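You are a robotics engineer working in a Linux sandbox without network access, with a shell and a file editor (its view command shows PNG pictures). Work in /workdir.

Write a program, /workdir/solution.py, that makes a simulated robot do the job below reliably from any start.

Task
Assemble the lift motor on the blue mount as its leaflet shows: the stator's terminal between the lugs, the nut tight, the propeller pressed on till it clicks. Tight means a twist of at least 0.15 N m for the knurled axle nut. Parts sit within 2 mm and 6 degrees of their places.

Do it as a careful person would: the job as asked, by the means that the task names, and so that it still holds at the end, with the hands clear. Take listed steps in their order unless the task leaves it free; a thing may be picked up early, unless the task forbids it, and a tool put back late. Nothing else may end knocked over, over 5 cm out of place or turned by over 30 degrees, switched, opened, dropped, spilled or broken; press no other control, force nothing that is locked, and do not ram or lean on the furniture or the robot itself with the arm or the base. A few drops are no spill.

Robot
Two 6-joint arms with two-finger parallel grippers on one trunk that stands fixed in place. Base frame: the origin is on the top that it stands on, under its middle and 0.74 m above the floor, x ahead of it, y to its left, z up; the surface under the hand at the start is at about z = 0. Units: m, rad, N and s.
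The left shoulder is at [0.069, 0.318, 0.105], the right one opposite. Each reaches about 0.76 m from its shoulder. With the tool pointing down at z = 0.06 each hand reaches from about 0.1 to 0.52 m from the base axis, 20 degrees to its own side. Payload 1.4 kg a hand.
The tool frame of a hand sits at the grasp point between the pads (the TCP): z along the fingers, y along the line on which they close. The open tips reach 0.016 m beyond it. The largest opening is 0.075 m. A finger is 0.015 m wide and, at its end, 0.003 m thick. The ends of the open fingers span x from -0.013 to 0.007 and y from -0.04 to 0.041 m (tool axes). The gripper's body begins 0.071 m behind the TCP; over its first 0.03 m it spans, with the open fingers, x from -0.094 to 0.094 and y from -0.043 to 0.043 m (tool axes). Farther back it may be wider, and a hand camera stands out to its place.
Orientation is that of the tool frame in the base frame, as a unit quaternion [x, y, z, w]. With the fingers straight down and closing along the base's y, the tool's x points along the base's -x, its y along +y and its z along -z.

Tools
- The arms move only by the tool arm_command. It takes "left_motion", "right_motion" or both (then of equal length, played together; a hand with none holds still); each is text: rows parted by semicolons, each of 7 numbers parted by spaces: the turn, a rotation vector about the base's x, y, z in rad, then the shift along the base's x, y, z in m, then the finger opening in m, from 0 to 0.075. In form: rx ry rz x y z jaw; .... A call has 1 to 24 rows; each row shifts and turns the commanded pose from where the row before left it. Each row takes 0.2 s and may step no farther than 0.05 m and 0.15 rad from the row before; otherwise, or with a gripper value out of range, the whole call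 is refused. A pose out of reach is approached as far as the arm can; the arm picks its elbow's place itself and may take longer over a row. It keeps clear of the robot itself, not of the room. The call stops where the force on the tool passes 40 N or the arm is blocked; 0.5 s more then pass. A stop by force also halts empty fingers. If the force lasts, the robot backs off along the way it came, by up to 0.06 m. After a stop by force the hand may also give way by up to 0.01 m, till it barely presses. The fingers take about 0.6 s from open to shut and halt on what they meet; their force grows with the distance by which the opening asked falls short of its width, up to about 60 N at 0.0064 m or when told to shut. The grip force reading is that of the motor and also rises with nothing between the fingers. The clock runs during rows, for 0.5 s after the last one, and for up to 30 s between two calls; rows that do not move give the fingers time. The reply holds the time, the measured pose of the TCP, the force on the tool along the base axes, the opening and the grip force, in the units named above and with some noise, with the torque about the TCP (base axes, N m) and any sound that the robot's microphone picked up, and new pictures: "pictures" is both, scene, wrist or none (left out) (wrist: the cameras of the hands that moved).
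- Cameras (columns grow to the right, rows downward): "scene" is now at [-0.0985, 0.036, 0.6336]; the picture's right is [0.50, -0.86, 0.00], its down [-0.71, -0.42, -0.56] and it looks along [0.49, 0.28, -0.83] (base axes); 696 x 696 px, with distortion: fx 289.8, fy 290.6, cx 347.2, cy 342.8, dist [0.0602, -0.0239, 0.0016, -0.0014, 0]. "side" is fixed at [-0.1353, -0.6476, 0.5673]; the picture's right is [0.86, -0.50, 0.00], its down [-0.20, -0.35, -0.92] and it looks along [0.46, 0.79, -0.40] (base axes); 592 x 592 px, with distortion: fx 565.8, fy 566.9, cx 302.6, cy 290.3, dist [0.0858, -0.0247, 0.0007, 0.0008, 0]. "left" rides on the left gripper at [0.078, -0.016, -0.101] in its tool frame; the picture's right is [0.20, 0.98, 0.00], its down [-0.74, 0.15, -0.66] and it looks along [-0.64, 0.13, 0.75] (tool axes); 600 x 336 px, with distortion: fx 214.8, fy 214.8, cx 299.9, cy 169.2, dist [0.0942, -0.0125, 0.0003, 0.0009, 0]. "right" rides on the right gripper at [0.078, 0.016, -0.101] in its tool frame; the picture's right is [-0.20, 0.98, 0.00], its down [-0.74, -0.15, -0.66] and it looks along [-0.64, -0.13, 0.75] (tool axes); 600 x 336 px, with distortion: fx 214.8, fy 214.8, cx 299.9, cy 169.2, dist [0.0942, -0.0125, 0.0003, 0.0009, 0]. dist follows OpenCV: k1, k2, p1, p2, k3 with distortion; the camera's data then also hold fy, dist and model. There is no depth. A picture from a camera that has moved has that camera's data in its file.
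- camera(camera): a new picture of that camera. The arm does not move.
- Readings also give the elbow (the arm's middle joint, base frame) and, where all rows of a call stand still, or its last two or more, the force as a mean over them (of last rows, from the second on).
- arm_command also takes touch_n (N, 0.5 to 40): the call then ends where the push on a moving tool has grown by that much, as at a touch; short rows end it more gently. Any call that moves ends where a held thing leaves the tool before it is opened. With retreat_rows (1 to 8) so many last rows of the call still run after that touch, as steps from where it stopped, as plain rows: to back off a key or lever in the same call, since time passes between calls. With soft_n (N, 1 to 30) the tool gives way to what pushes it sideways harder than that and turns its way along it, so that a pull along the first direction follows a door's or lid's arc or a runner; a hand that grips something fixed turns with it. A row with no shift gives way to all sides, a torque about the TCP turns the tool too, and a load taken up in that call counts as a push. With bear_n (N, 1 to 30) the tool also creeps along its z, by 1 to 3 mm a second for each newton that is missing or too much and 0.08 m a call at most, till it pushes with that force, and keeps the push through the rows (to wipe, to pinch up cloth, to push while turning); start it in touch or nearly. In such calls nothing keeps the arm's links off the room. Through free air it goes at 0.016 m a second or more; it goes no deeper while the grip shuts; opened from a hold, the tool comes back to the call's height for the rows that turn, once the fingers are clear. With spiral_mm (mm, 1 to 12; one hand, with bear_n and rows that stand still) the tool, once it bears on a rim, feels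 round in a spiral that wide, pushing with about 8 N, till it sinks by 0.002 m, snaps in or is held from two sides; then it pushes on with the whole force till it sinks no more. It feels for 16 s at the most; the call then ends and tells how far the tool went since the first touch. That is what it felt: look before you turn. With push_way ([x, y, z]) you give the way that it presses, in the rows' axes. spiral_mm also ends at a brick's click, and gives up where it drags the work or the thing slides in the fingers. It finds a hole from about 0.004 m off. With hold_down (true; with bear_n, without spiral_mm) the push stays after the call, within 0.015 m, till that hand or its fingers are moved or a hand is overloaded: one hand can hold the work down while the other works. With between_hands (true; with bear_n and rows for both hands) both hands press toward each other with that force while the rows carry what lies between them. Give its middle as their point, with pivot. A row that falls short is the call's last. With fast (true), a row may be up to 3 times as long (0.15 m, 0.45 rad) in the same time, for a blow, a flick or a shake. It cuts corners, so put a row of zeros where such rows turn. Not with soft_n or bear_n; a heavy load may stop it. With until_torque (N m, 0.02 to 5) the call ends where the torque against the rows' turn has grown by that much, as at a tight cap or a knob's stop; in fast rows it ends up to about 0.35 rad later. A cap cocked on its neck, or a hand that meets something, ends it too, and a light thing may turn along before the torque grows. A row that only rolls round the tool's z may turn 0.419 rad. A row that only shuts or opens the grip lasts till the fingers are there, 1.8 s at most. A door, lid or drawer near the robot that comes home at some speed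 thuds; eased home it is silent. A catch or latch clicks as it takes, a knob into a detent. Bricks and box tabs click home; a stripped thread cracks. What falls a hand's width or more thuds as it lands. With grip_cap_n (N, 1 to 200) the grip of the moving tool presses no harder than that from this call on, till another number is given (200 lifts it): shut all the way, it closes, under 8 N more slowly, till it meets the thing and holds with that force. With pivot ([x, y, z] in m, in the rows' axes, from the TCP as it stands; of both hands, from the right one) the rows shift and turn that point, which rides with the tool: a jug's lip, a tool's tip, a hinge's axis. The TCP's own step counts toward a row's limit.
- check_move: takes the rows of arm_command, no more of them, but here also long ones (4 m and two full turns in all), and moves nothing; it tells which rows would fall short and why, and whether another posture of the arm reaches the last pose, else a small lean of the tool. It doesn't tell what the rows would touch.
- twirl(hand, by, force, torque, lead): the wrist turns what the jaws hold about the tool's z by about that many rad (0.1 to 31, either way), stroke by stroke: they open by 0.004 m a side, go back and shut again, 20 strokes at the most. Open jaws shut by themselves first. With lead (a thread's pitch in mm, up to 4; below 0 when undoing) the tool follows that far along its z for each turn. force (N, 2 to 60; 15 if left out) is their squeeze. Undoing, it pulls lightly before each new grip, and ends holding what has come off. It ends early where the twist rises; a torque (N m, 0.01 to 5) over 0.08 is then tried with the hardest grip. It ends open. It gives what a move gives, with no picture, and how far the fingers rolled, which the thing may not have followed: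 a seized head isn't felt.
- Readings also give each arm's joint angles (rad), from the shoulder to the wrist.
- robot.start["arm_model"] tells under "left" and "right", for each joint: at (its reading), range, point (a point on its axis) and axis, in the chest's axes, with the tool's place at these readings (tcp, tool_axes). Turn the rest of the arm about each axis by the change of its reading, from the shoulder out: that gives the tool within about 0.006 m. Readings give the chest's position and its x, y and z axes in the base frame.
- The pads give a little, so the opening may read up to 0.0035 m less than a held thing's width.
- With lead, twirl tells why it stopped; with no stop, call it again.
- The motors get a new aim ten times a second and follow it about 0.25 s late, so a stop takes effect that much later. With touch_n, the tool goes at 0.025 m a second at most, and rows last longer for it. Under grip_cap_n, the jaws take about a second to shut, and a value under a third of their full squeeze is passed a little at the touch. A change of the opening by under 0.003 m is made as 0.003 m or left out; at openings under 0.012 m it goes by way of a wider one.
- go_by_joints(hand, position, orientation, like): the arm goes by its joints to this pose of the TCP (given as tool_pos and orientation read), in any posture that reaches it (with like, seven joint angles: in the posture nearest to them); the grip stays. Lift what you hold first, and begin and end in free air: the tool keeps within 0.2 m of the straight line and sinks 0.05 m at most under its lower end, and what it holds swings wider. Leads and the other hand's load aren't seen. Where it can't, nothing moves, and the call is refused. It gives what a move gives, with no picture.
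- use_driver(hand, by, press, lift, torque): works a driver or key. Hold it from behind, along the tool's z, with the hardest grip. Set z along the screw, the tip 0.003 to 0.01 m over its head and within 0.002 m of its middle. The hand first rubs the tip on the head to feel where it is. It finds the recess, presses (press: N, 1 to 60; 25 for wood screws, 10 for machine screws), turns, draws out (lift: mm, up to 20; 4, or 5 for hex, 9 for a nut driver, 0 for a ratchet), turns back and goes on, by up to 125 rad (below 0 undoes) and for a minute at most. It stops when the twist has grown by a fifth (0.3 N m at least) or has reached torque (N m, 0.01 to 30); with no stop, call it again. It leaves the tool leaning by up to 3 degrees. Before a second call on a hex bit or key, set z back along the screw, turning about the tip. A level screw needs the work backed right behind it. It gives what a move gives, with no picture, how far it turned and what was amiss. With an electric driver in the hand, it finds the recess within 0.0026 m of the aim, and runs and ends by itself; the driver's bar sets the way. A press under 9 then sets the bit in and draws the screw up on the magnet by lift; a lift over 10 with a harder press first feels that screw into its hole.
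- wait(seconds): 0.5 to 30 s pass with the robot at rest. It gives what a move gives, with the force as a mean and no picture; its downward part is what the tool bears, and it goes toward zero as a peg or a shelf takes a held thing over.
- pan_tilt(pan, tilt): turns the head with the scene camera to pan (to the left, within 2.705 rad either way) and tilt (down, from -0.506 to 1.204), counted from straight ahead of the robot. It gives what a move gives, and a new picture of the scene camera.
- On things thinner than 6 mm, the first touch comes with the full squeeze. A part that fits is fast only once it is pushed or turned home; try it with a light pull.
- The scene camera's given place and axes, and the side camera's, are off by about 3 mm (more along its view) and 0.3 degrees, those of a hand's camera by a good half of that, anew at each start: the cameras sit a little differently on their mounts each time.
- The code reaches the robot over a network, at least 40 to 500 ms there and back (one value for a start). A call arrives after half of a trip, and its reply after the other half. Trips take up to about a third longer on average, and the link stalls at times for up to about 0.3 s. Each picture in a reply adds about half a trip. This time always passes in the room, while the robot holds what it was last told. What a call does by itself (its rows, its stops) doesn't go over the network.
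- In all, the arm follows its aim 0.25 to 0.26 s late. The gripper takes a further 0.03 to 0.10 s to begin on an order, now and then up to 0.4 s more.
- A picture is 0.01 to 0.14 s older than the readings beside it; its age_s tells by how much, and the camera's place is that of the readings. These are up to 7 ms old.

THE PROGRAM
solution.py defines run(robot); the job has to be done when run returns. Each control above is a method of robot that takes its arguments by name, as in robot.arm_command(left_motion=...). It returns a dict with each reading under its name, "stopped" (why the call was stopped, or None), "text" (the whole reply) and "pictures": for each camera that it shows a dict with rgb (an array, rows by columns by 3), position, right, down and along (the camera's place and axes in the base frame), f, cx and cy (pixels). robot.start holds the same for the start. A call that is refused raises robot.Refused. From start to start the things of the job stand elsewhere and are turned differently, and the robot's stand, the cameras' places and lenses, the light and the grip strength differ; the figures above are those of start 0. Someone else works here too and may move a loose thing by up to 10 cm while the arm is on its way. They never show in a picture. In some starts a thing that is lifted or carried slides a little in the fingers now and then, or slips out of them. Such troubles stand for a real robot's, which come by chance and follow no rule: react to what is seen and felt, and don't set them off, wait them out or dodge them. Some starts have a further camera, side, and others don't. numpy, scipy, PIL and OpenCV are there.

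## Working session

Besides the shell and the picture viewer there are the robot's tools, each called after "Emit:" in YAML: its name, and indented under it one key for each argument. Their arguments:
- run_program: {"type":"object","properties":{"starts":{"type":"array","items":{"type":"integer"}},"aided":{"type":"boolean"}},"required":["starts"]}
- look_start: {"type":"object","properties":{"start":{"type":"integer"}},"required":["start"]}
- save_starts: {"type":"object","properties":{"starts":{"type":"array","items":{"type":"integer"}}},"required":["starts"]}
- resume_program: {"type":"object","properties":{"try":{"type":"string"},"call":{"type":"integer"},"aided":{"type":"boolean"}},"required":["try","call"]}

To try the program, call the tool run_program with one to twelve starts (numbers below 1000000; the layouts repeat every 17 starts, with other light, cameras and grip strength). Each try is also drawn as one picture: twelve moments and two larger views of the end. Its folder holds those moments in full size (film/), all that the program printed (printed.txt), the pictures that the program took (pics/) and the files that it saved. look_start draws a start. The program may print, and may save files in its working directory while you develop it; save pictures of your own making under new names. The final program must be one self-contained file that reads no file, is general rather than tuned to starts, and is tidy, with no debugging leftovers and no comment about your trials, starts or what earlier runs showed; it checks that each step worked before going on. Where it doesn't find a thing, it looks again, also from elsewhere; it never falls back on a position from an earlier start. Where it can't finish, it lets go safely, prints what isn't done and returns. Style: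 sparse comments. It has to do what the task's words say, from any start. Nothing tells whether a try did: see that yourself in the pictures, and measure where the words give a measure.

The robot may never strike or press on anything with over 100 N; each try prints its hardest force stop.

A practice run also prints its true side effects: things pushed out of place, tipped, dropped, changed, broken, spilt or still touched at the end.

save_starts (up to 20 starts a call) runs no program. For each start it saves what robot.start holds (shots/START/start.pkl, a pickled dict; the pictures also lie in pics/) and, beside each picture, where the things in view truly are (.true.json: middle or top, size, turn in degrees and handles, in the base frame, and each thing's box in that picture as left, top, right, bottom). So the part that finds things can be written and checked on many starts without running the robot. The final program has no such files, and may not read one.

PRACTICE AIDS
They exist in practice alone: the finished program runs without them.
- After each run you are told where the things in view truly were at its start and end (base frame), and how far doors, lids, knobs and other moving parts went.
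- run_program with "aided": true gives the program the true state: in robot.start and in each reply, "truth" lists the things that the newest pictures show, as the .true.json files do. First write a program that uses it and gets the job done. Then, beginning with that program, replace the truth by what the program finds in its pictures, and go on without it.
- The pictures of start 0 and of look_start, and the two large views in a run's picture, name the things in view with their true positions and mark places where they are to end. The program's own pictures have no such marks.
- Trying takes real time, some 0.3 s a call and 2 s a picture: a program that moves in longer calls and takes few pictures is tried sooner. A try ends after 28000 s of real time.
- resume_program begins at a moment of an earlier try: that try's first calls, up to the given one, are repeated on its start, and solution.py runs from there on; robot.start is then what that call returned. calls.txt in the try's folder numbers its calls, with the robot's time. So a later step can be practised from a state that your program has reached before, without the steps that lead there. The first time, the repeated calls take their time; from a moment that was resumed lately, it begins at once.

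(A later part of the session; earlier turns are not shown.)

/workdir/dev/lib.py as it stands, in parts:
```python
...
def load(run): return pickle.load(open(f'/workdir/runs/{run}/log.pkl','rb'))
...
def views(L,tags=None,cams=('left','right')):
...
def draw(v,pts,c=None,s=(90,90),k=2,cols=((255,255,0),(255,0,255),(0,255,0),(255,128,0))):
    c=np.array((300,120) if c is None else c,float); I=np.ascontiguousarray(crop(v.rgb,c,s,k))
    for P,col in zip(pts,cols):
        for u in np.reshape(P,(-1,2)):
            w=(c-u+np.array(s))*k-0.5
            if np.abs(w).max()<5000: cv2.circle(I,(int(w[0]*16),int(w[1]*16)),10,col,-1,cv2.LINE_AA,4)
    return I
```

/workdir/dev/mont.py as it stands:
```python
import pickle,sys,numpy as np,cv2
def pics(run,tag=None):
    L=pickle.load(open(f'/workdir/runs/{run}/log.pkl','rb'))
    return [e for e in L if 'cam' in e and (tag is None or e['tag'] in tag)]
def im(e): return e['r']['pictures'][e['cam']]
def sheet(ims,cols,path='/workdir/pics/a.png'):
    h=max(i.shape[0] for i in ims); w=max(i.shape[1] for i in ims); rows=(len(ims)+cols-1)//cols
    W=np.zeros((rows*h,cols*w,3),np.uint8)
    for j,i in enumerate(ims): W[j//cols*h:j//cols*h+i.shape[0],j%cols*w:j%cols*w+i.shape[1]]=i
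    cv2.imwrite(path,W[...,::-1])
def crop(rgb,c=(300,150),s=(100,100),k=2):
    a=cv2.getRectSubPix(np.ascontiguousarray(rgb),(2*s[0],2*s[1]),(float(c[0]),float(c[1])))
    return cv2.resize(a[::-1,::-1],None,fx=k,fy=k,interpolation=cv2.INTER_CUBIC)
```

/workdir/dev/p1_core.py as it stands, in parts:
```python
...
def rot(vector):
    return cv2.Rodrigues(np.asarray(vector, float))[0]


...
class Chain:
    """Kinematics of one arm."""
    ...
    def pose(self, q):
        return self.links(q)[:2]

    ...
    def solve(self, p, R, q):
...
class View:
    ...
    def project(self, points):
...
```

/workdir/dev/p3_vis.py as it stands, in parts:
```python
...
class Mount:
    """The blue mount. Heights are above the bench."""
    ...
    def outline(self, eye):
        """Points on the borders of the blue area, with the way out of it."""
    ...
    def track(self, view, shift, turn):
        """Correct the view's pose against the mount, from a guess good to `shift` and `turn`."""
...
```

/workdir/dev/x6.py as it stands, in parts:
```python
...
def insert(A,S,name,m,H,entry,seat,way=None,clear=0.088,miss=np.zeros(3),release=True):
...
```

```bash
cd /workdir && cat dev/lib.py | head -40; cat > /tmp/k10.py <<'E'
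import sys; sys.path.insert(0,'/workdir/dev')
from lib import *
np.set_printoptions(precision=3,suppress=True,linewidth=220)
run,side,a,b=sys.argv[1],sys.argv[2],int(sys.argv[3]),int(sys.argv[4])
L=load(run); ch=Chain(L[0]['r'],side)
q=np.array(L[0]['r'][side+'_joint angles'])[ch.used]; p,R=ch.pose(q)
for i,e in enumerate(L):
    if e['call']!='arm_command' or side+'_motion' not in e['kw']: continue
    for row in e['kw'][side+'_motion'].split(';'):
        v=np.array(row.split(),float); R=rot(v[:3])@R; p=p+v[3:6]
    q=np.array(e['r'][side+'_joint angles'])[ch.used]
    if e['r']['stopped']: p,R=ch.pose(q)
    c=ch.solve(p,R,q)
    if a<=i<=b:
        st=e['state']['arms'][side=='right']
        print(i,'dead-q',c-q,'mine-dead',e['cmd'][-1]-c,'bias',st['bias'],e['tag'][:24])
print(st['friction'])
E
python /tmp/k10.py 038_start137 right 170 229
```

```text
import pickle,sys,time
exec(''.join(open('/workdir/dev/'+f).read() for f in sorted(__import__('os').listdir('/workdir/dev')) if f.startswith('p') and f[1].isdigit()))
from mont import sheet,crop
np.set_printoptions(precision=3, suppress=True, linewidth=190)
def load(run): return pickle.load(open(f'/workdir/runs/{run}/log.pkl','rb'))
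class Fake:
    def __init__(s,start): s.start=start
def views(L,tags=None,cams=('left','right')):
    arms={s:Arm(Fake(L[0]['r']),s) for s in ('left','right')}; out=[]
    for i,e in enumerate(L):
        if 'left_joint angles' in e['r']:
            for a in arms.values(): a.read(e['r'])
        if e.get('cam') in cams and (tags is None or any(e['tag'].startswith(t) for t in tags)):
            v=View(e['r']['pictures'][e['cam']]); v.side=e['cam']; v.tag=e['tag']; v.i=i; v.e=e
            if v.side in arms:
                A=arms[v.side]; tR=v.R@A.lens_R.T; v.q=A.chain.solve(v.t-tR@A.lens_t,tR,A.q); v.gap=A.gap; v.A=A; cal=e.get('cal')
            if v.side in arms:
                if cal: A.errors,A.lens_shift=cal
                A.mask(v)
            out.append(v)
    return arms,out
def draw(v,pts,c=None,s=(90,90),k=2,cols=((255,255,0),(255,0,255),(0,255,0),(255,128,0))):
    c=np.array((300,120) if c is None else c,float); I=np.ascontiguousarray(crop(v.rgb,c,s,k))
    for P,col in zip(pts,cols):
        for u in np.reshape(P,(-1,2)):
            w=(c-u+np.array(s))*k-0.5
            if np.abs(w).max()<5000: cv2.circle(I,(int(w[0]*16),int(w[1]*16)),10,col,-1,cv2.LINE_AA,4)
    return I
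170 dead-q [-0.003  0.019  0.012 -0.013 -0.009 -0.005] mine-dead [-0.     0.001  0.001 -0.001 -0.001 -0.001] bias [ 0.    -0.006  0.002 -0.002 -0.001  0.001] bell:grip<take<<module><
172 dead-q [ 0.    -0.024 -0.03   0.021 -0.002  0.001] mine-dead [-0.     0.     0.001 -0.001 -0.001 -0.001] bias [ 0.    -0.006  0.002 -0.002 -0.001  0.001] bell:lift<<module>
173 dead-q [ 0.001  0.02  -0.034  0.024  0.     0.003] mine-dead [-0.    -0.     0.002 -0.001 -0.001 -0.001] bias [ 0.    -0.006  0.002 -0.002 -0.001  0.001] bell:rise<travel<place
174 dead-q [ 0.006  0.016 -0.019  0.008 -0.011 -0.009] mine-dead [-0.    -0.002  0.008 -0.005 -0.    -0.   ] bias [ 0.    -0.006  0.001 -0.002 -0.     0.   ] bell:travel<place
177 dead-q [ 0.002 -0.031  0.008 -0.015 -0.009  0.009] mine-dead [ 0.    -0.001  0.006 -0.004 -0.    -0.   ] bias [ 0.001 -0.007  0.001 -0.002 -0.     0.001] bell:carry<place
179 dead-q [ 0.003 -0.019  0.004 -0.016  0.007  0.006] mine-dead [ 0.    -0.001  0.005 -0.004 -0.    -0.   ] bias [ 0.001 -0.007  0.001 -0.003 -0.     0.   ] bell:nudge<aim<place<<mo
181 dead-q [ 0.001  0.018 -0.002 -0.004  0.002  0.002] mine-dead [ 0.    -0.001  0.004 -0.003  0.    -0.001] bias [ 0.001 -0.007  0.001 -0.003 -0.     0.   ] bell:sink<enter<place<<m
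182 dead-q [ 0.002  0.025 -0.003  0.003  0.     0.001] mine-dead [ 0.    -0.001  0.004 -0.003  0.    -0.001] bias [ 0.001 -0.007  0.001 -0.003 -0.     0.   ] bell:sink<enter<place<<m
183 dead-q [ 0.001  0.027 -0.006  0.004 -0.     0.001] mine-dead [ 0.    -0.001  0.004 -0.003  0.    -0.001] bias [ 0.001 -0.007  0.001 -0.003 -0.     0.   ] bell:sink<enter<place<<m
185 dead-q [ 0.    -0.033  0.02  -0.019 -0.009 -0.009] mine-dead [ 0.    -0.     0.004 -0.003  0.    -0.001] bias [ 0.001 -0.007  0.001 -0.003 -0.     0.   ] bell:carry<place
186 dead-q [ 0.001 -0.007 -0.003 -0.    -0.002  0.001] mine-dead [ 0.    -0.     0.004 -0.003  0.    -0.   ] bias [ 0.001 -0.007  0.001 -0.003 -0.     0.   ] bell:relax<release<let_g
187 dead-q [ 0.001 -0.007 -0.003 -0.    -0.002  0.001] mine-dead [ 0.    -0.     0.004 -0.003  0.    -0.   ] bias [ 0.001 -0.007  0.001 -0.003 -0.     0.   ] bell:grip<release<let_go
188 dead-q [ 0.003  0.019 -0.025  0.02   0.001  0.002] mine-dead [ 0.    -0.001  0.005 -0.003  0.    -0.001] bias [ 0.001 -0.007  0.001 -0.003 -0.     0.   ] bell:let_go<place
191 dead-q [-0.01   0.013 -0.017  0.008 -0.009 -0.01 ] mine-dead [-0.001 -0.001  0.005 -0.004 -0.    -0.002] bias [ 0.001 -0.007  0.001 -0.003 -0.001  0.   ] nut:travel<park<clear_aw
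193 dead-q [ 0.005  0.008 -0.015 -0.006 -0.007  0.011] mine-dead [-0.     0.     0.004 -0.004 -0.001 -0.001] bias [-0.001 -0.007  0.    -0.004 -0.001  0.   ] nut:travel<hover<inspect
195 dead-q [-0.    -0.005 -0.003  0.003 -0.     0.01 ] mine-dead [-0.    -0.     0.005 -0.005 -0.001 -0.001] bias [-0.001 -0.007  0.001 -0.003 -0.     0.   ] nut:rolled<triangulate<i
197 dead-q [ 0.002 -0.006 -0.001  0.001 -0.    -0.014] mine-dead [ 0.     0.001  0.003 -0.003 -0.001 -0.   ] bias [-0.001 -0.007  0.001 -0.003 -0.     0.   ] nut:rolled<triangulate<i
199 dead-q [ 0.004 -0.023  0.022 -0.016  0.013  0.015] mine-dead [-0.     0.001  0.004 -0.004 -0.001 -0.   ] bias [-0.001 -0.007  0.001 -0.003 -0.    -0.   ] nut:travel<straddle<take
200 dead-q [ 0.005  0.012  0.006 -0.005  0.011  0.006] mine-dead [-0.001  0.002  0.001 -0.002 -0.001 -0.001] bias [-0.001 -0.007  0.001 -0.003 -0.001 -0.   ] nut:travel<straddle<take
202 dead-q [ 0.003  0.012  0.011 -0.008  0.003 -0.008] mine-dead [ 0.     0.002  0.002 -0.003 -0.001 -0.   ] bias [-0.001 -0.006  0.    -0.002 -0.    -0.001] nut:straddle<take
204 dead-q [ 0.001  0.012  0.011 -0.006  0.005 -0.008] mine-dead [ 0.     0.001  0.003 -0.003 -0.001 -0.   ] bias [-0.001 -0.006  0.    -0.002  0.    -0.   ] nut:grip<take<<module><_
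206 dead-q [-0.002 -0.024 -0.023  0.026  0.001 -0.001] mine-dead [ 0.     0.     0.003 -0.003 -0.001 -0.   ] bias [-0.001 -0.006  0.    -0.002  0.    -0.   ] nut:lift<<module>
207 dead-q [ 0.002 -0.024 -0.018  0.018  0.003  0.002] mine-dead [ 0.    -0.     0.004 -0.003 -0.001 -0.   ] bias [-0.001 -0.006  0.    -0.002  0.    -0.   ] nut:rise<travel<place
208 dead-q [-0.004  0.042 -0.07   0.042  0.007  0.005] mine-dead [-0.    -0.001  0.005 -0.004 -0.001 -0.001] bias [-0.001 -0.006  0.    -0.001  0.    -0.   ] nut:travel<place
211 dead-q [-0.002  0.017 -0.03   0.007 -0.011  0.002] mine-dead [-0.001 -0.013  0.03  -0.016 -0.002 -0.001] bias [-0.005 -0.007  0.004 -0.001 -0.002 -0.003] nut:nudge<aim<place<<mod
213 dead-q [-0.003  0.012 -0.027  0.027 -0.011  0.001] mine-dead [-0.001 -0.014  0.031 -0.017 -0.002 -0.001] bias [-0.005 -0.007  0.004 -0.001 -0.003 -0.003] nut:nudge<aim<place<<mod
215 dead-q [-0.002  0.015 -0.007  0.006  0.001 -0.001] mine-dead [-0.001 -0.013  0.029 -0.017 -0.002 -0.001] bias [-0.005 -0.007  0.004 -0.001 -0.003 -0.003] nut:sink<enter<place<<mo
216 dead-q [-0.003 -0.026  0.017 -0.006 -0.    -0.001] mine-dead [-0.001 -0.014  0.031 -0.017 -0.002 -0.001] bias [-0.005 -0.007  0.004 -0.001 -0.003 -0.003] nut:sink<enter<place<<mo
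218 dead-q [ 0.    -0.045  0.038 -0.028 -0.002  0.009] mine-dead [-0.001 -0.013  0.03  -0.016 -0.002 -0.001] bias [-0.005 -0.007  0.004 -0.001 -0.003 -0.003] nut:enter<place<<module>
219 dead-q [-0.002 -0.032  0.011 -0.013  0.01  -0.003] mine-dead [-0.001 -0.012  0.028 -0.015 -0.002 -0.001] bias [-0.005 -0.007  0.004 -0.001 -0.003 -0.003] nut:carry<place
221 dead-q [-0.002 -0.014 -0.004  0.    -0.009 -0.003] mine-dead [-0.002 -0.006  0.016 -0.01  -0.002 -0.001] bias [-0.003 -0.007  0.003 -0.001 -0.003 -0.001] nut:nudge<aim<place<<mod
223 dead-q [-0.002 -0.008 -0.007  0.003 -0.01  -0.002] mine-dead [-0.002 -0.006  0.016 -0.01  -0.002 -0.001] bias [-0.003 -0.007  0.003 -0.001 -0.002 -0.001] nut:nudge<aim<place<<mod
225 dead-q [-0.002  0.022 -0.012  0.009 -0.003  0.001] mine-dead [-0.002 -0.006  0.016 -0.01  -0.002 -0.001] bias [-0.003 -0.007  0.003 -0.001 -0.003 -0.001] nut:sink<enter<place<<mo
227 dead-q [-0.002 -0.003 -0.004  0.    -0.     0.001] mine-dead [-0.002 -0.006  0.016 -0.01  -0.002 -0.001] bias [-0.003 -0.007  0.003 -0.001 -0.003 -0.001] nut:relax<release<let_go
228 dead-q [-0.004 -0.003 -0.004  0.    -0.    -0.001] mine-dead [-0.002 -0.006  0.016 -0.01  -0.002 -0.001] bias [-0.003 -0.007  0.003 -0.001 -0.003 -0.001] nut:grip<release<let_go<
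229 dead-q [ 0.     0.03  -0.033  0.026 -0.     0.002] mine-dead [-0.002 -0.01   0.023 -0.013 -0.002 -0.001] bias [-0.003 -0.007  0.003 -0.001 -0.003 -0.001] nut:let_go<place
[0.917 0.95  0.901 1.084 0.98  0.973]
```

```bash
cd /workdir && cat > /tmp/k11.py <<'E'
import sys,glob,re
rows=[]
for d in sorted(sum([glob.glob('/workdir/runs/'+p+'*/notes.txt') for p in sys.argv[1:]],[])):
    part=None; seq=[]
    for l in open(d):
        if ' == ' in l: part=l.split()[2]
        if ' enter ' in l:
            v=[float(x) for x in re.findall(r'-?\d+\.?\d*',l)]; seq.append((v[3],v[6]))
        elif ' foot ' in l and seq:
            m=re.search(r'z(-?\d+)-(\d+)',l); v=[float(x) for x in re.findall(r'-?\d+\.?\d*',l)]
            rows.append((part,d.split('/')[-2],int(v[0]),seq,v[4],m and int(m[1]))); seq=[]
for r in rows:
    if r[0]=='nut' and (len(r[3])>2 or r[3][-1][0]>0) or r[0]!='nut' and r[5] and r[5]>=66 and r[0] in('bearing','spacer'): print(r)
E
python /tmp/k11.py 031 033 034 038
```

```text
('spacer', '031_start101', 69, [(1.3, 2.8), (-0.0, 7.9), (-0.3, 10.3)], 70.6, 72)
('spacer', '031_start101', 79, [(-3.2, 0.2), (-4.5, 4.1), (-4.8, 7.2), (-4.8, 8.1)], 66.1, 69)
('nut', '031_start101', 209, [(-2.4, 1.1), (-2.7, 4.2), (-3.0, 6.9), (-2.7, 8.2)], 68.3, 68)
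('spacer', '031_start85', 61, [(0.2, 1.9), (-0.6, 6.5), (-0.4, 8.3)], 70.3, 71)
('nut', '031_start85', 214, [(-1.3, 1.0), (-1.6, 4.3), (-2.0, 6.7)], 68.8, 68)
('spacer', '031_start86', 75, [(-0.6, 0.4), (-1.2, 1.6), (-1.1, 2.9)], 70.5, 69)
('nut', '031_start86', 221, [(-1.3, 0.5), (-2.2, 3.2), (-2.2, 2.6), (-1.8, 4.2)], 68.7, 69)
('spacer', '031_start87', 69, [(-0.5, 2.5), (-0.9, 3.5), (-1.0, 8.0)], 69.2, 70)
('nut', '031_start87', 235, [(-1.5, 1.6), (-2.0, 4.5), (-2.2, 6.8), (-2.0, 9.2)], 68.3, 68)
('bearing', '031_start88', 48, [(1.3, 2.4), (-2.3, 5.5), (-3.7, 5.8), (-3.7, 7.2)], 68.9, 69)
('spacer', '031_start88', 89, [(0.0, 4.9), (-0.8, 2.1), (-0.4, 2.6)], 70.3, 69)
('bearing', '031_start88', 136, [(-2.6, 0.9), (-2.6, 3.8), (-2.6, 4.0), (-2.6, 5.1)], 68.6, 69)
('nut', '031_start88', 240, [(-2.0, 1.2), (-1.4, 0.0), (-2.3, 2.1), (-2.3, 7.0)], 68.6, 69)
('bearing', '031_start89', 47, [(-3.0, 0.5), (-3.0, 0.6), (-2.8, 1.3), (-3.1, 2.5)], 67.8, 69)
('spacer', '031_start89', 81, [(-0.5, 1.4), (-0.4, 2.1), (-0.4, 2.0)], 70.1, 71)
('spacer', '031_start89', 91, [(-3.4, 0.6), (-3.4, -0.3), (-2.7, -0.1), (-3.1, 1.7)], 68.0, 69)
('bearing', '031_start89', 129, [(-3.2, 0.7), (-2.7, -1.5), (-3.2, 2.3), (-3.6, 2.9)], 67.9, 69)
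('nut', '031_start89', 259, [(-2.5, 0.3), (-2.9, 2.0), (-2.7, 5.2), (-3.2, 5.7)], 68.0, 69)
('nut', '031_start89', 268, [(0.6, 0.9), (-1.3, 2.6), (-1.7, 1.2)], 69.4, 69)
('spacer', '031_start90', 64, [(1.3, 3.7), (1.5, 8.0), (1.1, 9.6)], 70.8, 72)
('spacer', '031_start90', 76, [(-1.3, 1.1), (-3.2, 5.7), (-3.3, 7.4), (-3.0, 7.8)], 66.8, 69)
('nut', '031_start90', 218, [(-1.8, 0.7), (-1.8, 4.5), (-2.1, 8.9), (-2.1, 9.7)], 68.2, 67)
('nut', '031_start90', 227, [(-0.8, 2.6), (-1.0, 6.8), (-1.2, 9.1)], 69.5, 67)
('nut', '031_start90', 237, [(-0.5, 2.9), (-0.8, 6.0), (-0.5, 8.9)], 69.6, 66)
('nut', '031_start90', 245, [(-1.4, 2.0), (-1.3, 5.6), (-1.4, 6.8)], 69.0, 67)
('nut', '031_start90', 253, [(-0.6, 3.2), (-0.5, 6.8), (-0.6, 8.3)], 70.0, 66)
('nut', '031_start90', 261, [(-1.4, 3.1), (-1.3, 6.5), (-1.4, 7.2)], 69.5, 67)
('nut', '031_start90', 297, [(1.3, 4.7), (1.5, 7.5), (1.6, 8.6)], 86.5, 87)
('nut', '031_start90', 304, [(-0.6, 3.0), (-0.8, 6.8), (-0.6, 7.6)], 69.3, 68)
('spacer', '031_start91', 73, [(-0.9, 0.1), (-0.8, 1.2), (-1.1, 2.0)], 70.1, 69)
('nut', '031_start91', 214, [(-1.9, -0.1), (-1.9, 2.3), (-1.9, 2.0)], 68.3, 69)
('spacer', '031_start92', 66, [(-0.4, 1.4), (-0.5, 4.2), (-0.6, 7.8)], 69.1, 71)
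('spacer', '031_start92', 82, [(-2.5, 1.1), (-2.8, 4.5), (-2.9, 6.3), (-2.8, 7.4)], 67.5, 69)
('nut', '031_start92', 205, [(-0.5, -0.2), (-1.4, 2.5), (-1.0, 6.0)], 68.4, 68)
('spacer', '031_start94', 61, [(0.5, 3.9), (0.4, 8.2), (0.3, 8.5)], 71.3, 73)
('spacer', '031_start94', 73, [(-3.2, -0.7), (-4.5, 4.8), (-5.1, 7.4), (-4.9, 8.3)], 65.9, 69)
('spacer', '031_start96', 61, [(0.6, 3.8), (0.7, 6.8), (0.4, 7.6)], 70.9, 72)
('spacer', '031_start96', 73, [(-2.5, 0.3), (-4.1, 2.4), (-4.1, 7.8), (-4.3, 6.9)], 66.1, 69)
('nut', '031_start96', 209, [(-1.2, 2.6), (-1.5, 4.8), (-1.3, 8.0)], 68.8, 68)
('spacer', '031_start98', 79, [(-1.7, 2.6), (-2.1, 1.5), (-2.1, 3.4), (-1.9, 5.5)], 68.7, 69)
('nut', '031_start98', 218, [(-2.1, -0.1), (-2.1, 2.5), (-2.1, 4.2), (-2.5, 5.1)], 68.5, 69)
('bearing', '033_start112', 53, [(-0.9, 0.5), (-1.8, 1.4), (-2.7, 2.6), (-2.5, 2.6)], 68.3, 69)
('nut', '033_start112', 222, [(-0.3, 2.4), (-1.3, 4.2), (-1.3, 5.4)], 69.6, 69)
('spacer', '033_start113', 66, [(-2.4, 0.7), (-4.1, 3.4), (-4.3, 5.6), (-4.4, 7.5)], 65.3, 69)
('nut', '033_start113', 202, [(-1.3, 3.8), (-1.1, 6.2), (-1.3, 8.5)], 68.5, 68)
('nut', '033_start114', 206, [(-0.7, 1.1), (-0.7, 3.0), (-2.1, 2.4), (-2.0, 4.0)], 69.2, 69)
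('nut', '033_start115', 218, [(-2.3, 1.0), (-2.6, 1.6), (-2.6, 2.5), (-2.5, 3.4)], 68.4, 69)
('nut', '033_start116', 198, [(-1.6, -0.4), (-2.4, 2.1), (-2.4, 2.5), (-2.0, 7.1)], 69.6, 69)
('nut', '033_start117', 208, [(-1.7, 2.5), (-1.1, 0.6), (-1.6, 2.5)], 69.5, 69)
('nut', '033_start118', 197, [(-2.9, -0.8), (-3.0, 2.8), (-3.2, 5.6), (-3.1, 6.0)], 67.4, 67)
('nut', '033_start119', 190, [(-1.1, 0.0), (-1.4, 3.8), (-1.8, 6.1)], 68.8, 68)
('nut', '033_start120', 216, [(-0.3, -0.3), (-2.1, 2.1), (-2.7, 1.2), (-2.6, 2.4)], 69.0, 69)
('spacer', '033_start121', 63, [(-3.0, 1.8), (-2.9, 4.5), (-3.0, 5.8), (-3.1, 8.0)], 67.1, 69)
('nut', '033_start121', 209, [(-2.8, 0.2), (-3.3, 4.0), (-3.2, 6.1), (-2.9, 7.8)], 67.6, 68)
('bearing', '033_start122', 51, [(-2.7, 1.3), (-3.5, 0.8), (-3.5, 3.2), (-3.6, 3.8)], 68.0, 69)
('bearing', '033_start122', 129, [(-2.5, 0.4), (-3.7, 0.9), (-4.2, 2.3), (-4.2, 4.4)], 68.0, 69)
('nut', '033_start122', 238, [(-4.2, -1.2), (-4.2, 2.2), (-4.2, 3.5), (-4.1, 2.7)], 66.8, 69)
('nut', '033_start123', 205, [(0.4, 3.1), (-0.0, 1.6), (-0.0, 2.9)], 70.4, 69)
('spacer', '034_start124', 67, [(-3.2, 0.3), (-3.4, 5.1), (-3.1, 7.6), (-3.0, 8.8)], 66.9, 69)
('nut', '034_start124', 206, [(-1.5, 1.4), (-1.9, 4.1), (-1.9, 8.5)], 67.2, 68)
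('bearing', '034_start125', 47, [(-1.7, 1.0), (-3.0, 2.9), (-3.8, 3.4), (-3.8, 7.0)], 68.3, 69)
('nut', '034_start125', 218, [(0.1, 2.5), (0.1, 4.4), (-0.3, 5.3)], 70.5, 69)
('spacer', '034_start126', 73, [(-1.4, 0.5), (-4.5, 2.0), (-4.5, 4.7), (-4.4, 6.9)], 65.4, 69)
('nut', '034_start126', 202, [(0.1, 2.5), (0.1, 4.2), (0.2, 6.3)], 69.7, 69)
('bearing', '034_start127', 51, [(-2.0, -0.5), (-2.8, 3.4), (-3.2, 4.1), (-3.2, 7.7)], 68.1, 69)
('nut', '034_start127', 246, [(-0.6, 0.7), (-1.4, 1.6), (-1.3, 3.2)], 69.4, 69)
('spacer', '034_start128', 66, [(-3.3, 0.2), (-5.0, 3.1), (-5.3, 6.6), (-5.4, 7.7)], 65.5, 69)
('nut', '034_start128', 189, [(-3.0, 0.2), (-3.6, 4.3), (-3.7, 6.8), (-3.4, 7.3)], 67.6, 67)
('nut', '034_start129', 197, [(-0.2, 3.5), (-0.5, 7.1), (-0.5, 4.7)], 70.5, 69)
('spacer', '034_start130', 70, [(-2.6, 0.2), (-4.0, 4.5), (-4.0, 6.6), (-4.1, 8.9)], 65.9, 69)
('nut', '034_start130', 203, [(-1.6, -0.5), (-2.5, 3.9), (-2.9, 6.8), (-2.7, 6.9)], 67.1, 68)
('nut', '034_start131', 214, [(-1.7, 0.6), (-2.5, 2.4), (-2.6, 1.3), (-2.5, 1.8)], 68.7, 69)
('nut', '034_start132', 206, [(-4.8, -1.4), (-4.9, 1.8), (-5.1, 1.8), (-5.4, 2.6)], 65.7, 69)
('nut', '034_start133', 222, [(-1.3, 2.4), (-1.9, 0.8), (-1.9, 2.6)], 69.0, 69)
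('nut', '034_start134', 244, [(-2.2, -0.3), (-2.9, 1.9), (-3.1, 1.7), (-3.0, 6.1)], 67.5, 69)
('nut', '034_start134', 255, [(-1.0, -1.1), (-1.5, 0.3), (-1.6, 5.5)], 69.6, 69)
('nut', '034_start135', 215, [(-0.3, 2.0), (-0.8, 7.0), (-0.9, 9.0)], 70.1, 68)
('bearing', '038_start133', 107, [(-3.5, 0.7), (-4.1, 4.6), (-3.6, 9.5), (-4.4, 4.6)], 68.4, 69)
('bearing', '038_start133', 118, [(-1.5, 2.8), (-2.3, 4.1), (-2.3, 4.2), (-2.8, 5.5)], 69.4, 69)
('nut', '038_start133', 233, [(-2.3, -0.4), (-1.8, 0.0), (-1.7, 2.0)], 68.6, 69)
('spacer', '038_start136', 67, [(-3.2, 1.7), (-3.3, 3.4), (-3.6, 6.3), (-3.5, 7.1)], 66.9, 69)
('nut', '038_start136', 229, [(-2.1, 0.2), (-2.5, 3.9), (-2.9, 6.9), (-2.4, 8.1)], 67.8, 68)
('bearing', '038_start137', 49, [(-0.6, 1.0), (-3.0, 3.3), (-2.6, 1.5), (-3.1, 3.4)], 68.1, 69)
('nut', '038_start137', 217, [(-4.6, -2.2), (4.3, -1.2)], 73.8, 76)
('nut', '038_start137', 476, [(-0.7, 1.1), (-2.4, 2.5), (-2.4, 5.5), (-2.7, 5.0)], 67.3, 69)
('spacer', '038_start138', 65, [(-2.9, 0.6), (-4.9, 2.7), (-4.7, 5.9), (-4.9, 7.4)], 65.4, 69)
('nut', '038_start138', 205, [(-1.4, 2.2), (-1.5, 3.3), (-1.9, 4.5)], 68.4, 69)
('bearing', '038_start139', 102, [(-2.6, 2.6), (-2.6, 4.3), (-3.1, 3.9), (-4.0, 4.0)], 68.6, 69)
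('nut', '038_start139', 231, [(-2.2, -0.9), (-2.2, 1.0), (-2.6, 1.5), (-3.2, 3.9)], 68.1, 69)
('nut', '038_start140', 218, [(-0.0, 0.6), (-1.8, 3.6), (-1.6, 0.6)], 68.2, 69)
('nut', '038_start141', 189, [(0.1, 3.0), (0.1, 6.2), (0.1, 8.4)], 69.5, 68)
('bearing', '038_start142', 108, [(-2.3, -0.6), (-2.3, 2.4), (-1.8, 1.9)], 68.3, 69)
('nut', '038_start142', 263, [(-0.3, 2.5), (-0.4, 6.2), (-0.8, 7.2)], 69.8, 69)
('spacer', '038_start143', 76, [(-0.2, 1.1), (-3.5, 2.7), (-3.1, 6.9), (-3.0, 6.9)], 66.6, 69)
('nut', '038_start143', 236, [(-0.3, 1.2), (-0.6, 4.9), (-0.5, 5.8)], 69.5, 69)
('bearing', '038_start144', 49, [(-2.7, 1.4), (-2.9, -0.2), (-2.9, 1.7), (-2.8, 2.1)], 68.1, 69)
('nut', '038_start144', 240, [(0.6, 2.8), (-0.3, 3.5), (-0.4, 2.7)], 70.5, 69)
```

```bash
cd /workdir && grep -A28 "== propeller 0" runs/038_start139/notes.txt | tail -16 | cut -c1-170; grep -A40 "== propeller 0" runs/038_start144/notes.txt | tail -26 | cut -c1-170; cat dev/p3_vis.py dev/p4_cal.py; cat dev/mont.py
```

```text
429 MISHAP the mount isn't in sight
429 == propeller 2
433  enter [-94.2 132.9 0.3] [-4.5 2.1 4.7]
434  enter [-94.2 132.9 0.4] [-3.3 0.5 7.4]
435  enter [-94.2 132.9 0.5] [-3.1 1.5 9.6]
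440 new 0.045 [269.7 185.9 38.5]
446 lies 0.712 [269.7 187.9 14.0] 0.000 0.000 T(274 182 z0-40 t0 y-70.0)
448 inspect 1 0.643 [268.6 187.1 32.7] [947.5 319.8 -0.4] T(274 182 z0-40 t0 y-70.0)
448 plan left 1.586 0.150 0.322 0.184
451 measure 0.750 [270.6 187.4 34.7] [0.7 -0.0] [919.2 393.7 -0.6] T(274 182 z0-40 t0 y-70.0)
451  miss [2.1 1.0 2.1]
453 measure 0.635 [267.4 187.0 37.5] [0.6 -0.2] [920.5 390.8 -0.5] T(274 182 z0-40 t0 y-70.0)
453  miss [-3.7 0.7 4.1]
455 measure 0.649 [267.3 187.1 37.7] [0.5 -1.3] [922.8 385.3 0.1] T(274 182 z0-40 t0 y-70.0)
455  miss [-0.1 -0.4 1.0]
456 grip 0.037
405  held 0.733 [-4.0 -0.5 -19.9] [-152.1 -19.8] 0.717 [-3.5 -0.7 -20.0] 
405  foot 49 [-1.4 1.2 84.6] [-4.6 -8.9] T(366 52 z85-125 t0 y87.0)
407  held 0.733 [-3.9 -0.5 -19.9] [-151.4 -21.9] 0.761 [-3.3 -0.8 -20.1] 
407  foot 40 [-1.3 -0.2 85.1] [-2.4 -3.3] T(366 51 z84-125 t1 y87.0)
409  held 0.778 [-4.0 -0.5 -19.9] [-150.7 -24.9] 0.723 [-3.7 -0.9 -19.9] 
409  foot 39 [-1.1 -0.6 85.3] [-4.9 -7.6] T(366 50 z85-125 t1 y87.0)
411 MISHAP the mount isn't in sight
411 == propeller 1
415  held 0.556 [-3.9 -0.6 -19.9] [-151.9 -27.6] 0.556 [-3.7 -0.9 -20.1] 
415  foot 33 [-1.2 0.3 94.6] [0.2 -8.4] T(366 51 z93-134 t1 y87.0)
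417  held 0.733 [-3.9 -0.7 -19.9] [-150.4 -29.7] 0.702 [-3.8 -0.9 -19.8] 
417  foot 40 [-0.8 1.1 84.8] [-3.2 -4.2] T(366 52 z84-125 t1 y86.0)
419  held 0.689 [-3.8 -0.7 -19.9] [-151.3 -32.0] 0.723 [-3.8 -0.8 -20.1] 
419  foot 32 [0.7 -1.0 85.7] [-7.0 6.8] T(368 50 z83-125 t2 y86.0)
421  held 0.696 [-3.9 -0.8 -19.9] [-149.7 -32.6] 0.717 [-3.4 -0.9 -19.9] 
421  foot 35 [0.0 -0.7 84.3] [-9.8 0.2] T(367 50 z84-125 t2 y86.0)
422  enter [0.2 -0.1 -2.2] [-2.9 1.9 -0.5]
423  enter [-0.6 -0.5 -6.4] [-0.6 1.7 -0.1]
424  held 0.444 [-3.9 -1.0 -20.0] [-150.5 -30.3] 0.533 [-3.2 -0.6 -20.6] 
424  foot 57 [-0.9 -0.4 74.0] [18.7 -16.4] T(367 50 z69-117 t2 y86.0)
425  lower [-0.8 -0.6 60.3] [3.9 -3.5 1.6]
   ! 426 arm_command ['heard: snap']
426  press [0.1 1.2 58.9] [0.3 -0.8 18.0] snap
430 axle 0.452 [0.1 0.1 98.7] [1000.0 3.9 1.6] T(367 51 z59-99 t0 y86.0)
430 axle 0.203 [0.0 0.0 106.5] [999.2 40.6 0.7] T(367 51 z59-99 t0 y86.0)
430 axle 0.091 [0.0 -0.0 116.7] [996.1 88.6 0.2] T(367 51 z59-99 t0 y86.0)


def tint(view, name):
    """A colour feature of the picture, white-balanced on its grey parts."""
    if "rgb" not in view.cache:
        rgb = view.rgb.astype(np.float32)
        pixels = rgb[::4, ::4].reshape(-1, 3)
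        level = pixels.mean(1)
        pale = pixels[(level > np.percentile(level, 45)) & (np.ptp(pixels, axis=1) < 0.3 * level)]
        pale = pale if len(pale) > 200 else pixels
        cast = np.median(pale / pale.mean(1, keepdims=True), axis=0)
        view.cache["rgb"] = rgb / (cast * np.percentile(pale.mean(1), 30))
    if name not in view.cache:
        r, g, b = np.moveaxis(blur(view.cache["rgb"], 0.6), 2, 0)
        level = (r + g + b) / 3
        view.cache[name] = {
            "light": lambda: level,
            "dark": lambda: -np.minimum(np.max([r, g, b], axis=0), 0.9),
            "blue": lambda: b - r,
            "red": lambda: r - (g + b) / 2,
            "yellow": lambda: (r + g) / 2 - b,
            "green": lambda: g - r,
            "brass": lambda: (g - b) / (level + 0.3),
            "any": lambda: np.log(np.dstack([r, g, b]) + 0.2) / 1.7,
        }[name]()
    return view.cache[name]


def normals(view, points, tangents, outwards):
    uv = view.project(points)
    along = view.project(points + tangents * 1e-4) - uv
    across = np.c_[along[:, 1], -along[:, 0]] / (norm(along, axis=1)[:, None] + 1e-12)
    side = (across * (view.project(points + outwards * 1e-4) - uv)).sum(1)
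    return uv, across * np.where(side < 0, -1, 1)[:, None]


def contrast(image, inner, outer):
    """How far the image falls between two places; with several layers, how much it changes."""
    fall = sample(image, inner) - sample(image, outer)
    return norm(fall, axis=-1) if image.ndim == 3 else fall


def seek_edges(image, uv, across, reach):
    """The steepest fall of the image along each normal: its place and its height."""
    steps = np.arange(-reach - 1, reach + 1.01, 0.25)
    line = uv[:, None] + steps[None, :, None] * across[:, None]
    fall = contrast(image, line[:, :-8], line[:, 8:])
    best = fall.argmax(1)
    rows, k = np.arange(len(uv)), np.clip(best, 1, fall.shape[1] - 2)
    a, b, c = fall[rows, k - 1], fall[rows, k], fall[rows, k + 1]
    offset = steps[4 + k] + 0.25 * np.clip((a - c) / np.minimum(2 * (a - 2 * b + c), -1e-9), -1, 1)
    return uv + offset[:, None] * across, np.where(best == k, b, 0)


def refine(residuals, x, prior, spread, scale, robust=True, rounds=3):
    """Gauss-Newton. Returns the estimate, the information in the data, and the residuals."""
    weight = np.diag(1 / np.asarray(spread) ** 2)
    for _ in range(rounds):
        r = residuals(x)
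        J = np.array([(residuals(x + d) - r) / 1e-5 for d in np.eye(len(x)) * 1e-5]).T
        w = 1 / (1 + (r / scale) ** 2) ** 2 / (2 * scale) ** 2 if robust else np.full(len(r), scale ** -2)
        information = J.T @ (J * w[:, None])
        x = x - np.linalg.solve(information + weight, J.T @ (r * w) + weight @ (x - prior))
    return x, information, residuals(x)


class Mount:
    """The blue mount. Heights are above the bench."""
    HALF, PLATE_NEAR, PLATE_FAR = 0.050, 0.003, 0.0054
    SCREW, SCREW_TOP = 0.040, 0.01055
    FLANGE_R, FLANGE = 0.03115, 0.0301
    TIP = 0.0702

    def __init__(self, centre, yaw):
        self.centre, self.yaw = np.array([centre[0], centre[1], 0.0]), yaw
        self.tip = self.centre + UP * self.TIP

    def outline(self, eye):
        """Points on the borders of the blue area, with the way out of it."""
        points, outwards = [], []
        for way in flat(self.yaw + np.arange(4) * np.pi / 2):
            z = self.PLATE_NEAR if (eye - self.centre) @ way > self.HALF else self.PLATE_FAR
            for s in np.linspace(-0.04, 0.04, 27):
                points.append(way * self.HALF + np.cross(UP, way) * s + UP * z)
                outwards.append(way)
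        for way in flat(self.yaw + np.radians(np.arange(-148, 149, 4))):
            points.append(way * self.FLANGE_R + UP * self.FLANGE)
            outwards.append(-way)
        return np.array(points) + self.centre, np.array(outwards)

    def screws(self):
        corners = flat(self.yaw + np.pi / 4 + np.arange(4) * np.pi / 2)
        return self.centre + corners * self.SCREW * np.sqrt(2) + UP * self.SCREW_TOP

    def align(self, view, reach):
        """Turn the view so that the plate's outline lies roughly on the blue area."""
        blue = np.clip(tint(view, "blue") / (tint(view, "light") + 0.1) / 0.6, 0, 1)
        mask = np.full(blue.shape, 0, np.float32)
        corners = self.centre + flat(self.yaw + np.pi / 4 + np.arange(4) * np.pi / 2) * self.HALF * np.sqrt(2)
        rim = np.concatenate([np.linspace(corners[i - 1], corners[i], 6) for i in range(4)]) + UP * self.PLATE_FAR
        flange = self.centre + flat(np.arange(0, 6.28, 0.2)) * self.FLANGE_R + UP * self.FLANGE
        cv2.fillPoly(mask, [view.project(rim).round().astype(np.int32)], 1.0)
        cv2.fillPoly(mask, [view.project(flange).round().astype(np.int32)], 0.0)
        padded = cv2.copyMakeBorder(blue.astype(np.float32) - 0.3, *[reach] * 4, cv2.BORDER_CONSTANT, value=0)
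        dv, du = np.unravel_index(cv2.matchTemplate(padded, mask, cv2.TM_CCORR).argmax(), (2 * reach + 1,) * 2)
        uv = view.project(self.centre)
        seen, aimed = view.rays([uv + [du - reach, dv - reach], uv])
        view.R = rot(np.cross(seen / norm(seen), aimed / norm(aimed))) @ view.R

    def track(self, view, shift, turn):
        """Correct the view's pose against the mount, from a guess good to `shift` and `turn`."""
        pivot, t0, R0 = self.tip, view.t.copy(), view.R.copy()

        def place(x):
            view.R, view.t = rot(x[3:]) @ R0, pivot + x[:3] + rot(x[3:]) @ (t0 - pivot)

        self.align(view, int(np.clip(2000 * shift + 300 * turn, 8, 60)))
        x = np.r_[0.0, 0.0, 0.0, rotvec(view.R @ R0.T)]
        x[:3] = t0 - pivot - rot(x[3:]) @ (t0 - pivot)
        blue, light = tint(view, "blue"), tint(view, "light")
        pits = blur(light, 2.0) - blur(light, 0.5)
        grid = np.stack(np.meshgrid(*[np.arange(-2, 2.01, 0.2)] * 2), -1).reshape(-1, 2)
        for reach in (10, 6, 3, 2, 1.5):
            place(x)
            points, outwards = self.outline(view.t)
            uv, across = normals(view, points, np.cross(UP, outwards), outwards)
            found, fall = seek_edges(blue, uv, across, reach)
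            beyond = found + 3 * across
            good = (view.shows(uv) & (fall > 0.16) & (sample(light, beyond) > 0.5)
                    & (np.abs(sample(blue, beyond)) < 0.2))
            heads, seen = [], []
            for screw in self.screws() if reach < 3 else []:
                near = view.project(screw) + grid
                depth = map_coordinates(pits, near.T[::-1], order=3, prefilter=False, mode="nearest")
                if view.shows(near).all() and depth.max() > 0.06 and np.abs(grid[depth.argmax()]).max() < 1.9:
                    heads.append(screw)
                    seen.append(near[depth.argmax()])

            def residuals(x):
                place(x)
                edges = ((view.project(points[good]) - found[good]) * across[good]).sum(1)
                dots = (view.project(np.reshape(heads, (-1, 3))) - np.reshape(seen, (-1, 2))).ravel()
                return np.r_[edges, dots, dots, dots, dots]

            x, information, r = refine(residuals, x, np.zeros(6), [shift] * 3 + [turn] * 3, max(0.5, reach / 4))
        doubt = np.linalg.inv(information + np.eye(6)) + np.diag([0.0005] * 3 + [0.003] * 3) ** 2
        view.weight = np.linalg.cholesky(np.linalg.inv(doubt)).T
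        view.support = int((np.abs(r[:good.sum()]) < 0.6).sum())
        view.debug = (found[good], np.reshape(seen, (-1, 2)), r)
        return view.support >= (27 if heads else 35)


def seat_camera(arm, views):
    """Where the hand camera really sits, from where it shows the open fingertips."""
    light = np.minimum(np.max([tint(view, "light") for view in views], axis=0), 1.05)
    probe = View.__new__(View)
    probe.K, probe.dist, probe.R, probe.t = views[0].K, views[0].dist, arm.lens_R, arm.lens_t
    tips = np.array([[0.006, -0.0389, 0.014], [0.006, 0.0389, 0.014]])
    seen = []
    for uv in np.round(probe.project(tips) + [0, 6]):
        patch = cv2.resize(cv2.getRectSubPix(light, (41, 41), tuple(uv)), None, fx=5, fy=5,
                           interpolation=cv2.INTER_CUBIC)
        dark, bright = np.percentile(patch[-50:], 15), np.median(patch[:50])
        labels = cv2.connectedComponents((patch < (dark + bright) / 2).astype(np.uint8))[1]
        if bright < 1.5 * dark or not labels[-1].any():
            return False
        rows, columns = np.nonzero(labels == np.bincount(labels[-1][labels[-1] > 0]).argmax())
        seen.append(uv + (np.c_[columns, rows][:600].mean(0) - 102) / 5)

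    def residuals(shift):
        probe.t = arm.lens_t + shift
        return (probe.project(tips) - seen).ravel()

    shift = least_squares(lambda x: np.r_[residuals(x) / 0.4, x / 0.003], np.zeros(3), x_scale=0.001).x
    r = residuals(shift)
    if norm(shift) > 0.009 or np.abs(r).max() > 1.5:
        return False
    arm.lens_shift = shift
    return True
import pickle,sys,numpy as np,cv2
def pics(run,tag=None):
    L=pickle.load(open(f'/workdir/runs/{run}/log.pkl','rb'))
    return [e for e in L if 'cam' in e and (tag is None or e['tag'] in tag)]
def im(e): return e['r']['pictures'][e['cam']]
def sheet(ims,cols,path='/workdir/pics/a.png'):
    h=max(i.shape[0] for i in ims); w=max(i.shape[1] for i in ims); rows=(len(ims)+cols-1)//cols
    W=np.zeros((rows*h,cols*w,3),np.uint8)
    for j,i in enumerate(ims): W[j//cols*h:j//cols*h+i.shape[0],j%cols*w:j%cols*w+i.shape[1]]=i
    cv2.imwrite(path,W[...,::-1])
def crop(rgb,c=(300,150),s=(100,100),k=2):
    a=cv2.getRectSubPix(np.ascontiguousarray(rgb),(2*s[0],2*s[1]),(float(c[0]),float(c[1])))
    return cv2.resize(a[::-1,::-1],None,fx=k,fy=k,interpolation=cv2.INTER_CUBIC)
```

```bash
cd /workdir && cat > /tmp/m11.py <<'E'
import sys; sys.path.insert(0,'/workdir/dev')
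from lib import *
ims=[]
for run,idx in (('038_start139',(426,429)),('038_start144',(409,411,419))):
    L=load(run); arms,V=views(L,tags=['propeller'])
    for v in V:
        if v.i in idx:
            M=Mount(*v.e['mount']); ok=M.track(v,0.004,0.015)
            pts,_=M.outline(v.t)
            print(run,v.i,ok,v.support,len(v.debug[0]),len(v.debug[1]))
            ims.append(draw(v,[v.project(pts),v.debug[0],v.debug[1]],c=(300,140),s=(150,135),k=2))
sheet(ims,3)
E
python /tmp/m11.py
```

```text
038_start139 426 False 18 18 1
038_start139 429 False 16 16 1
038_start144 409 True 39 40 2
038_start144 411 False 31 32 0
038_start144 419 True 32 34 1
```

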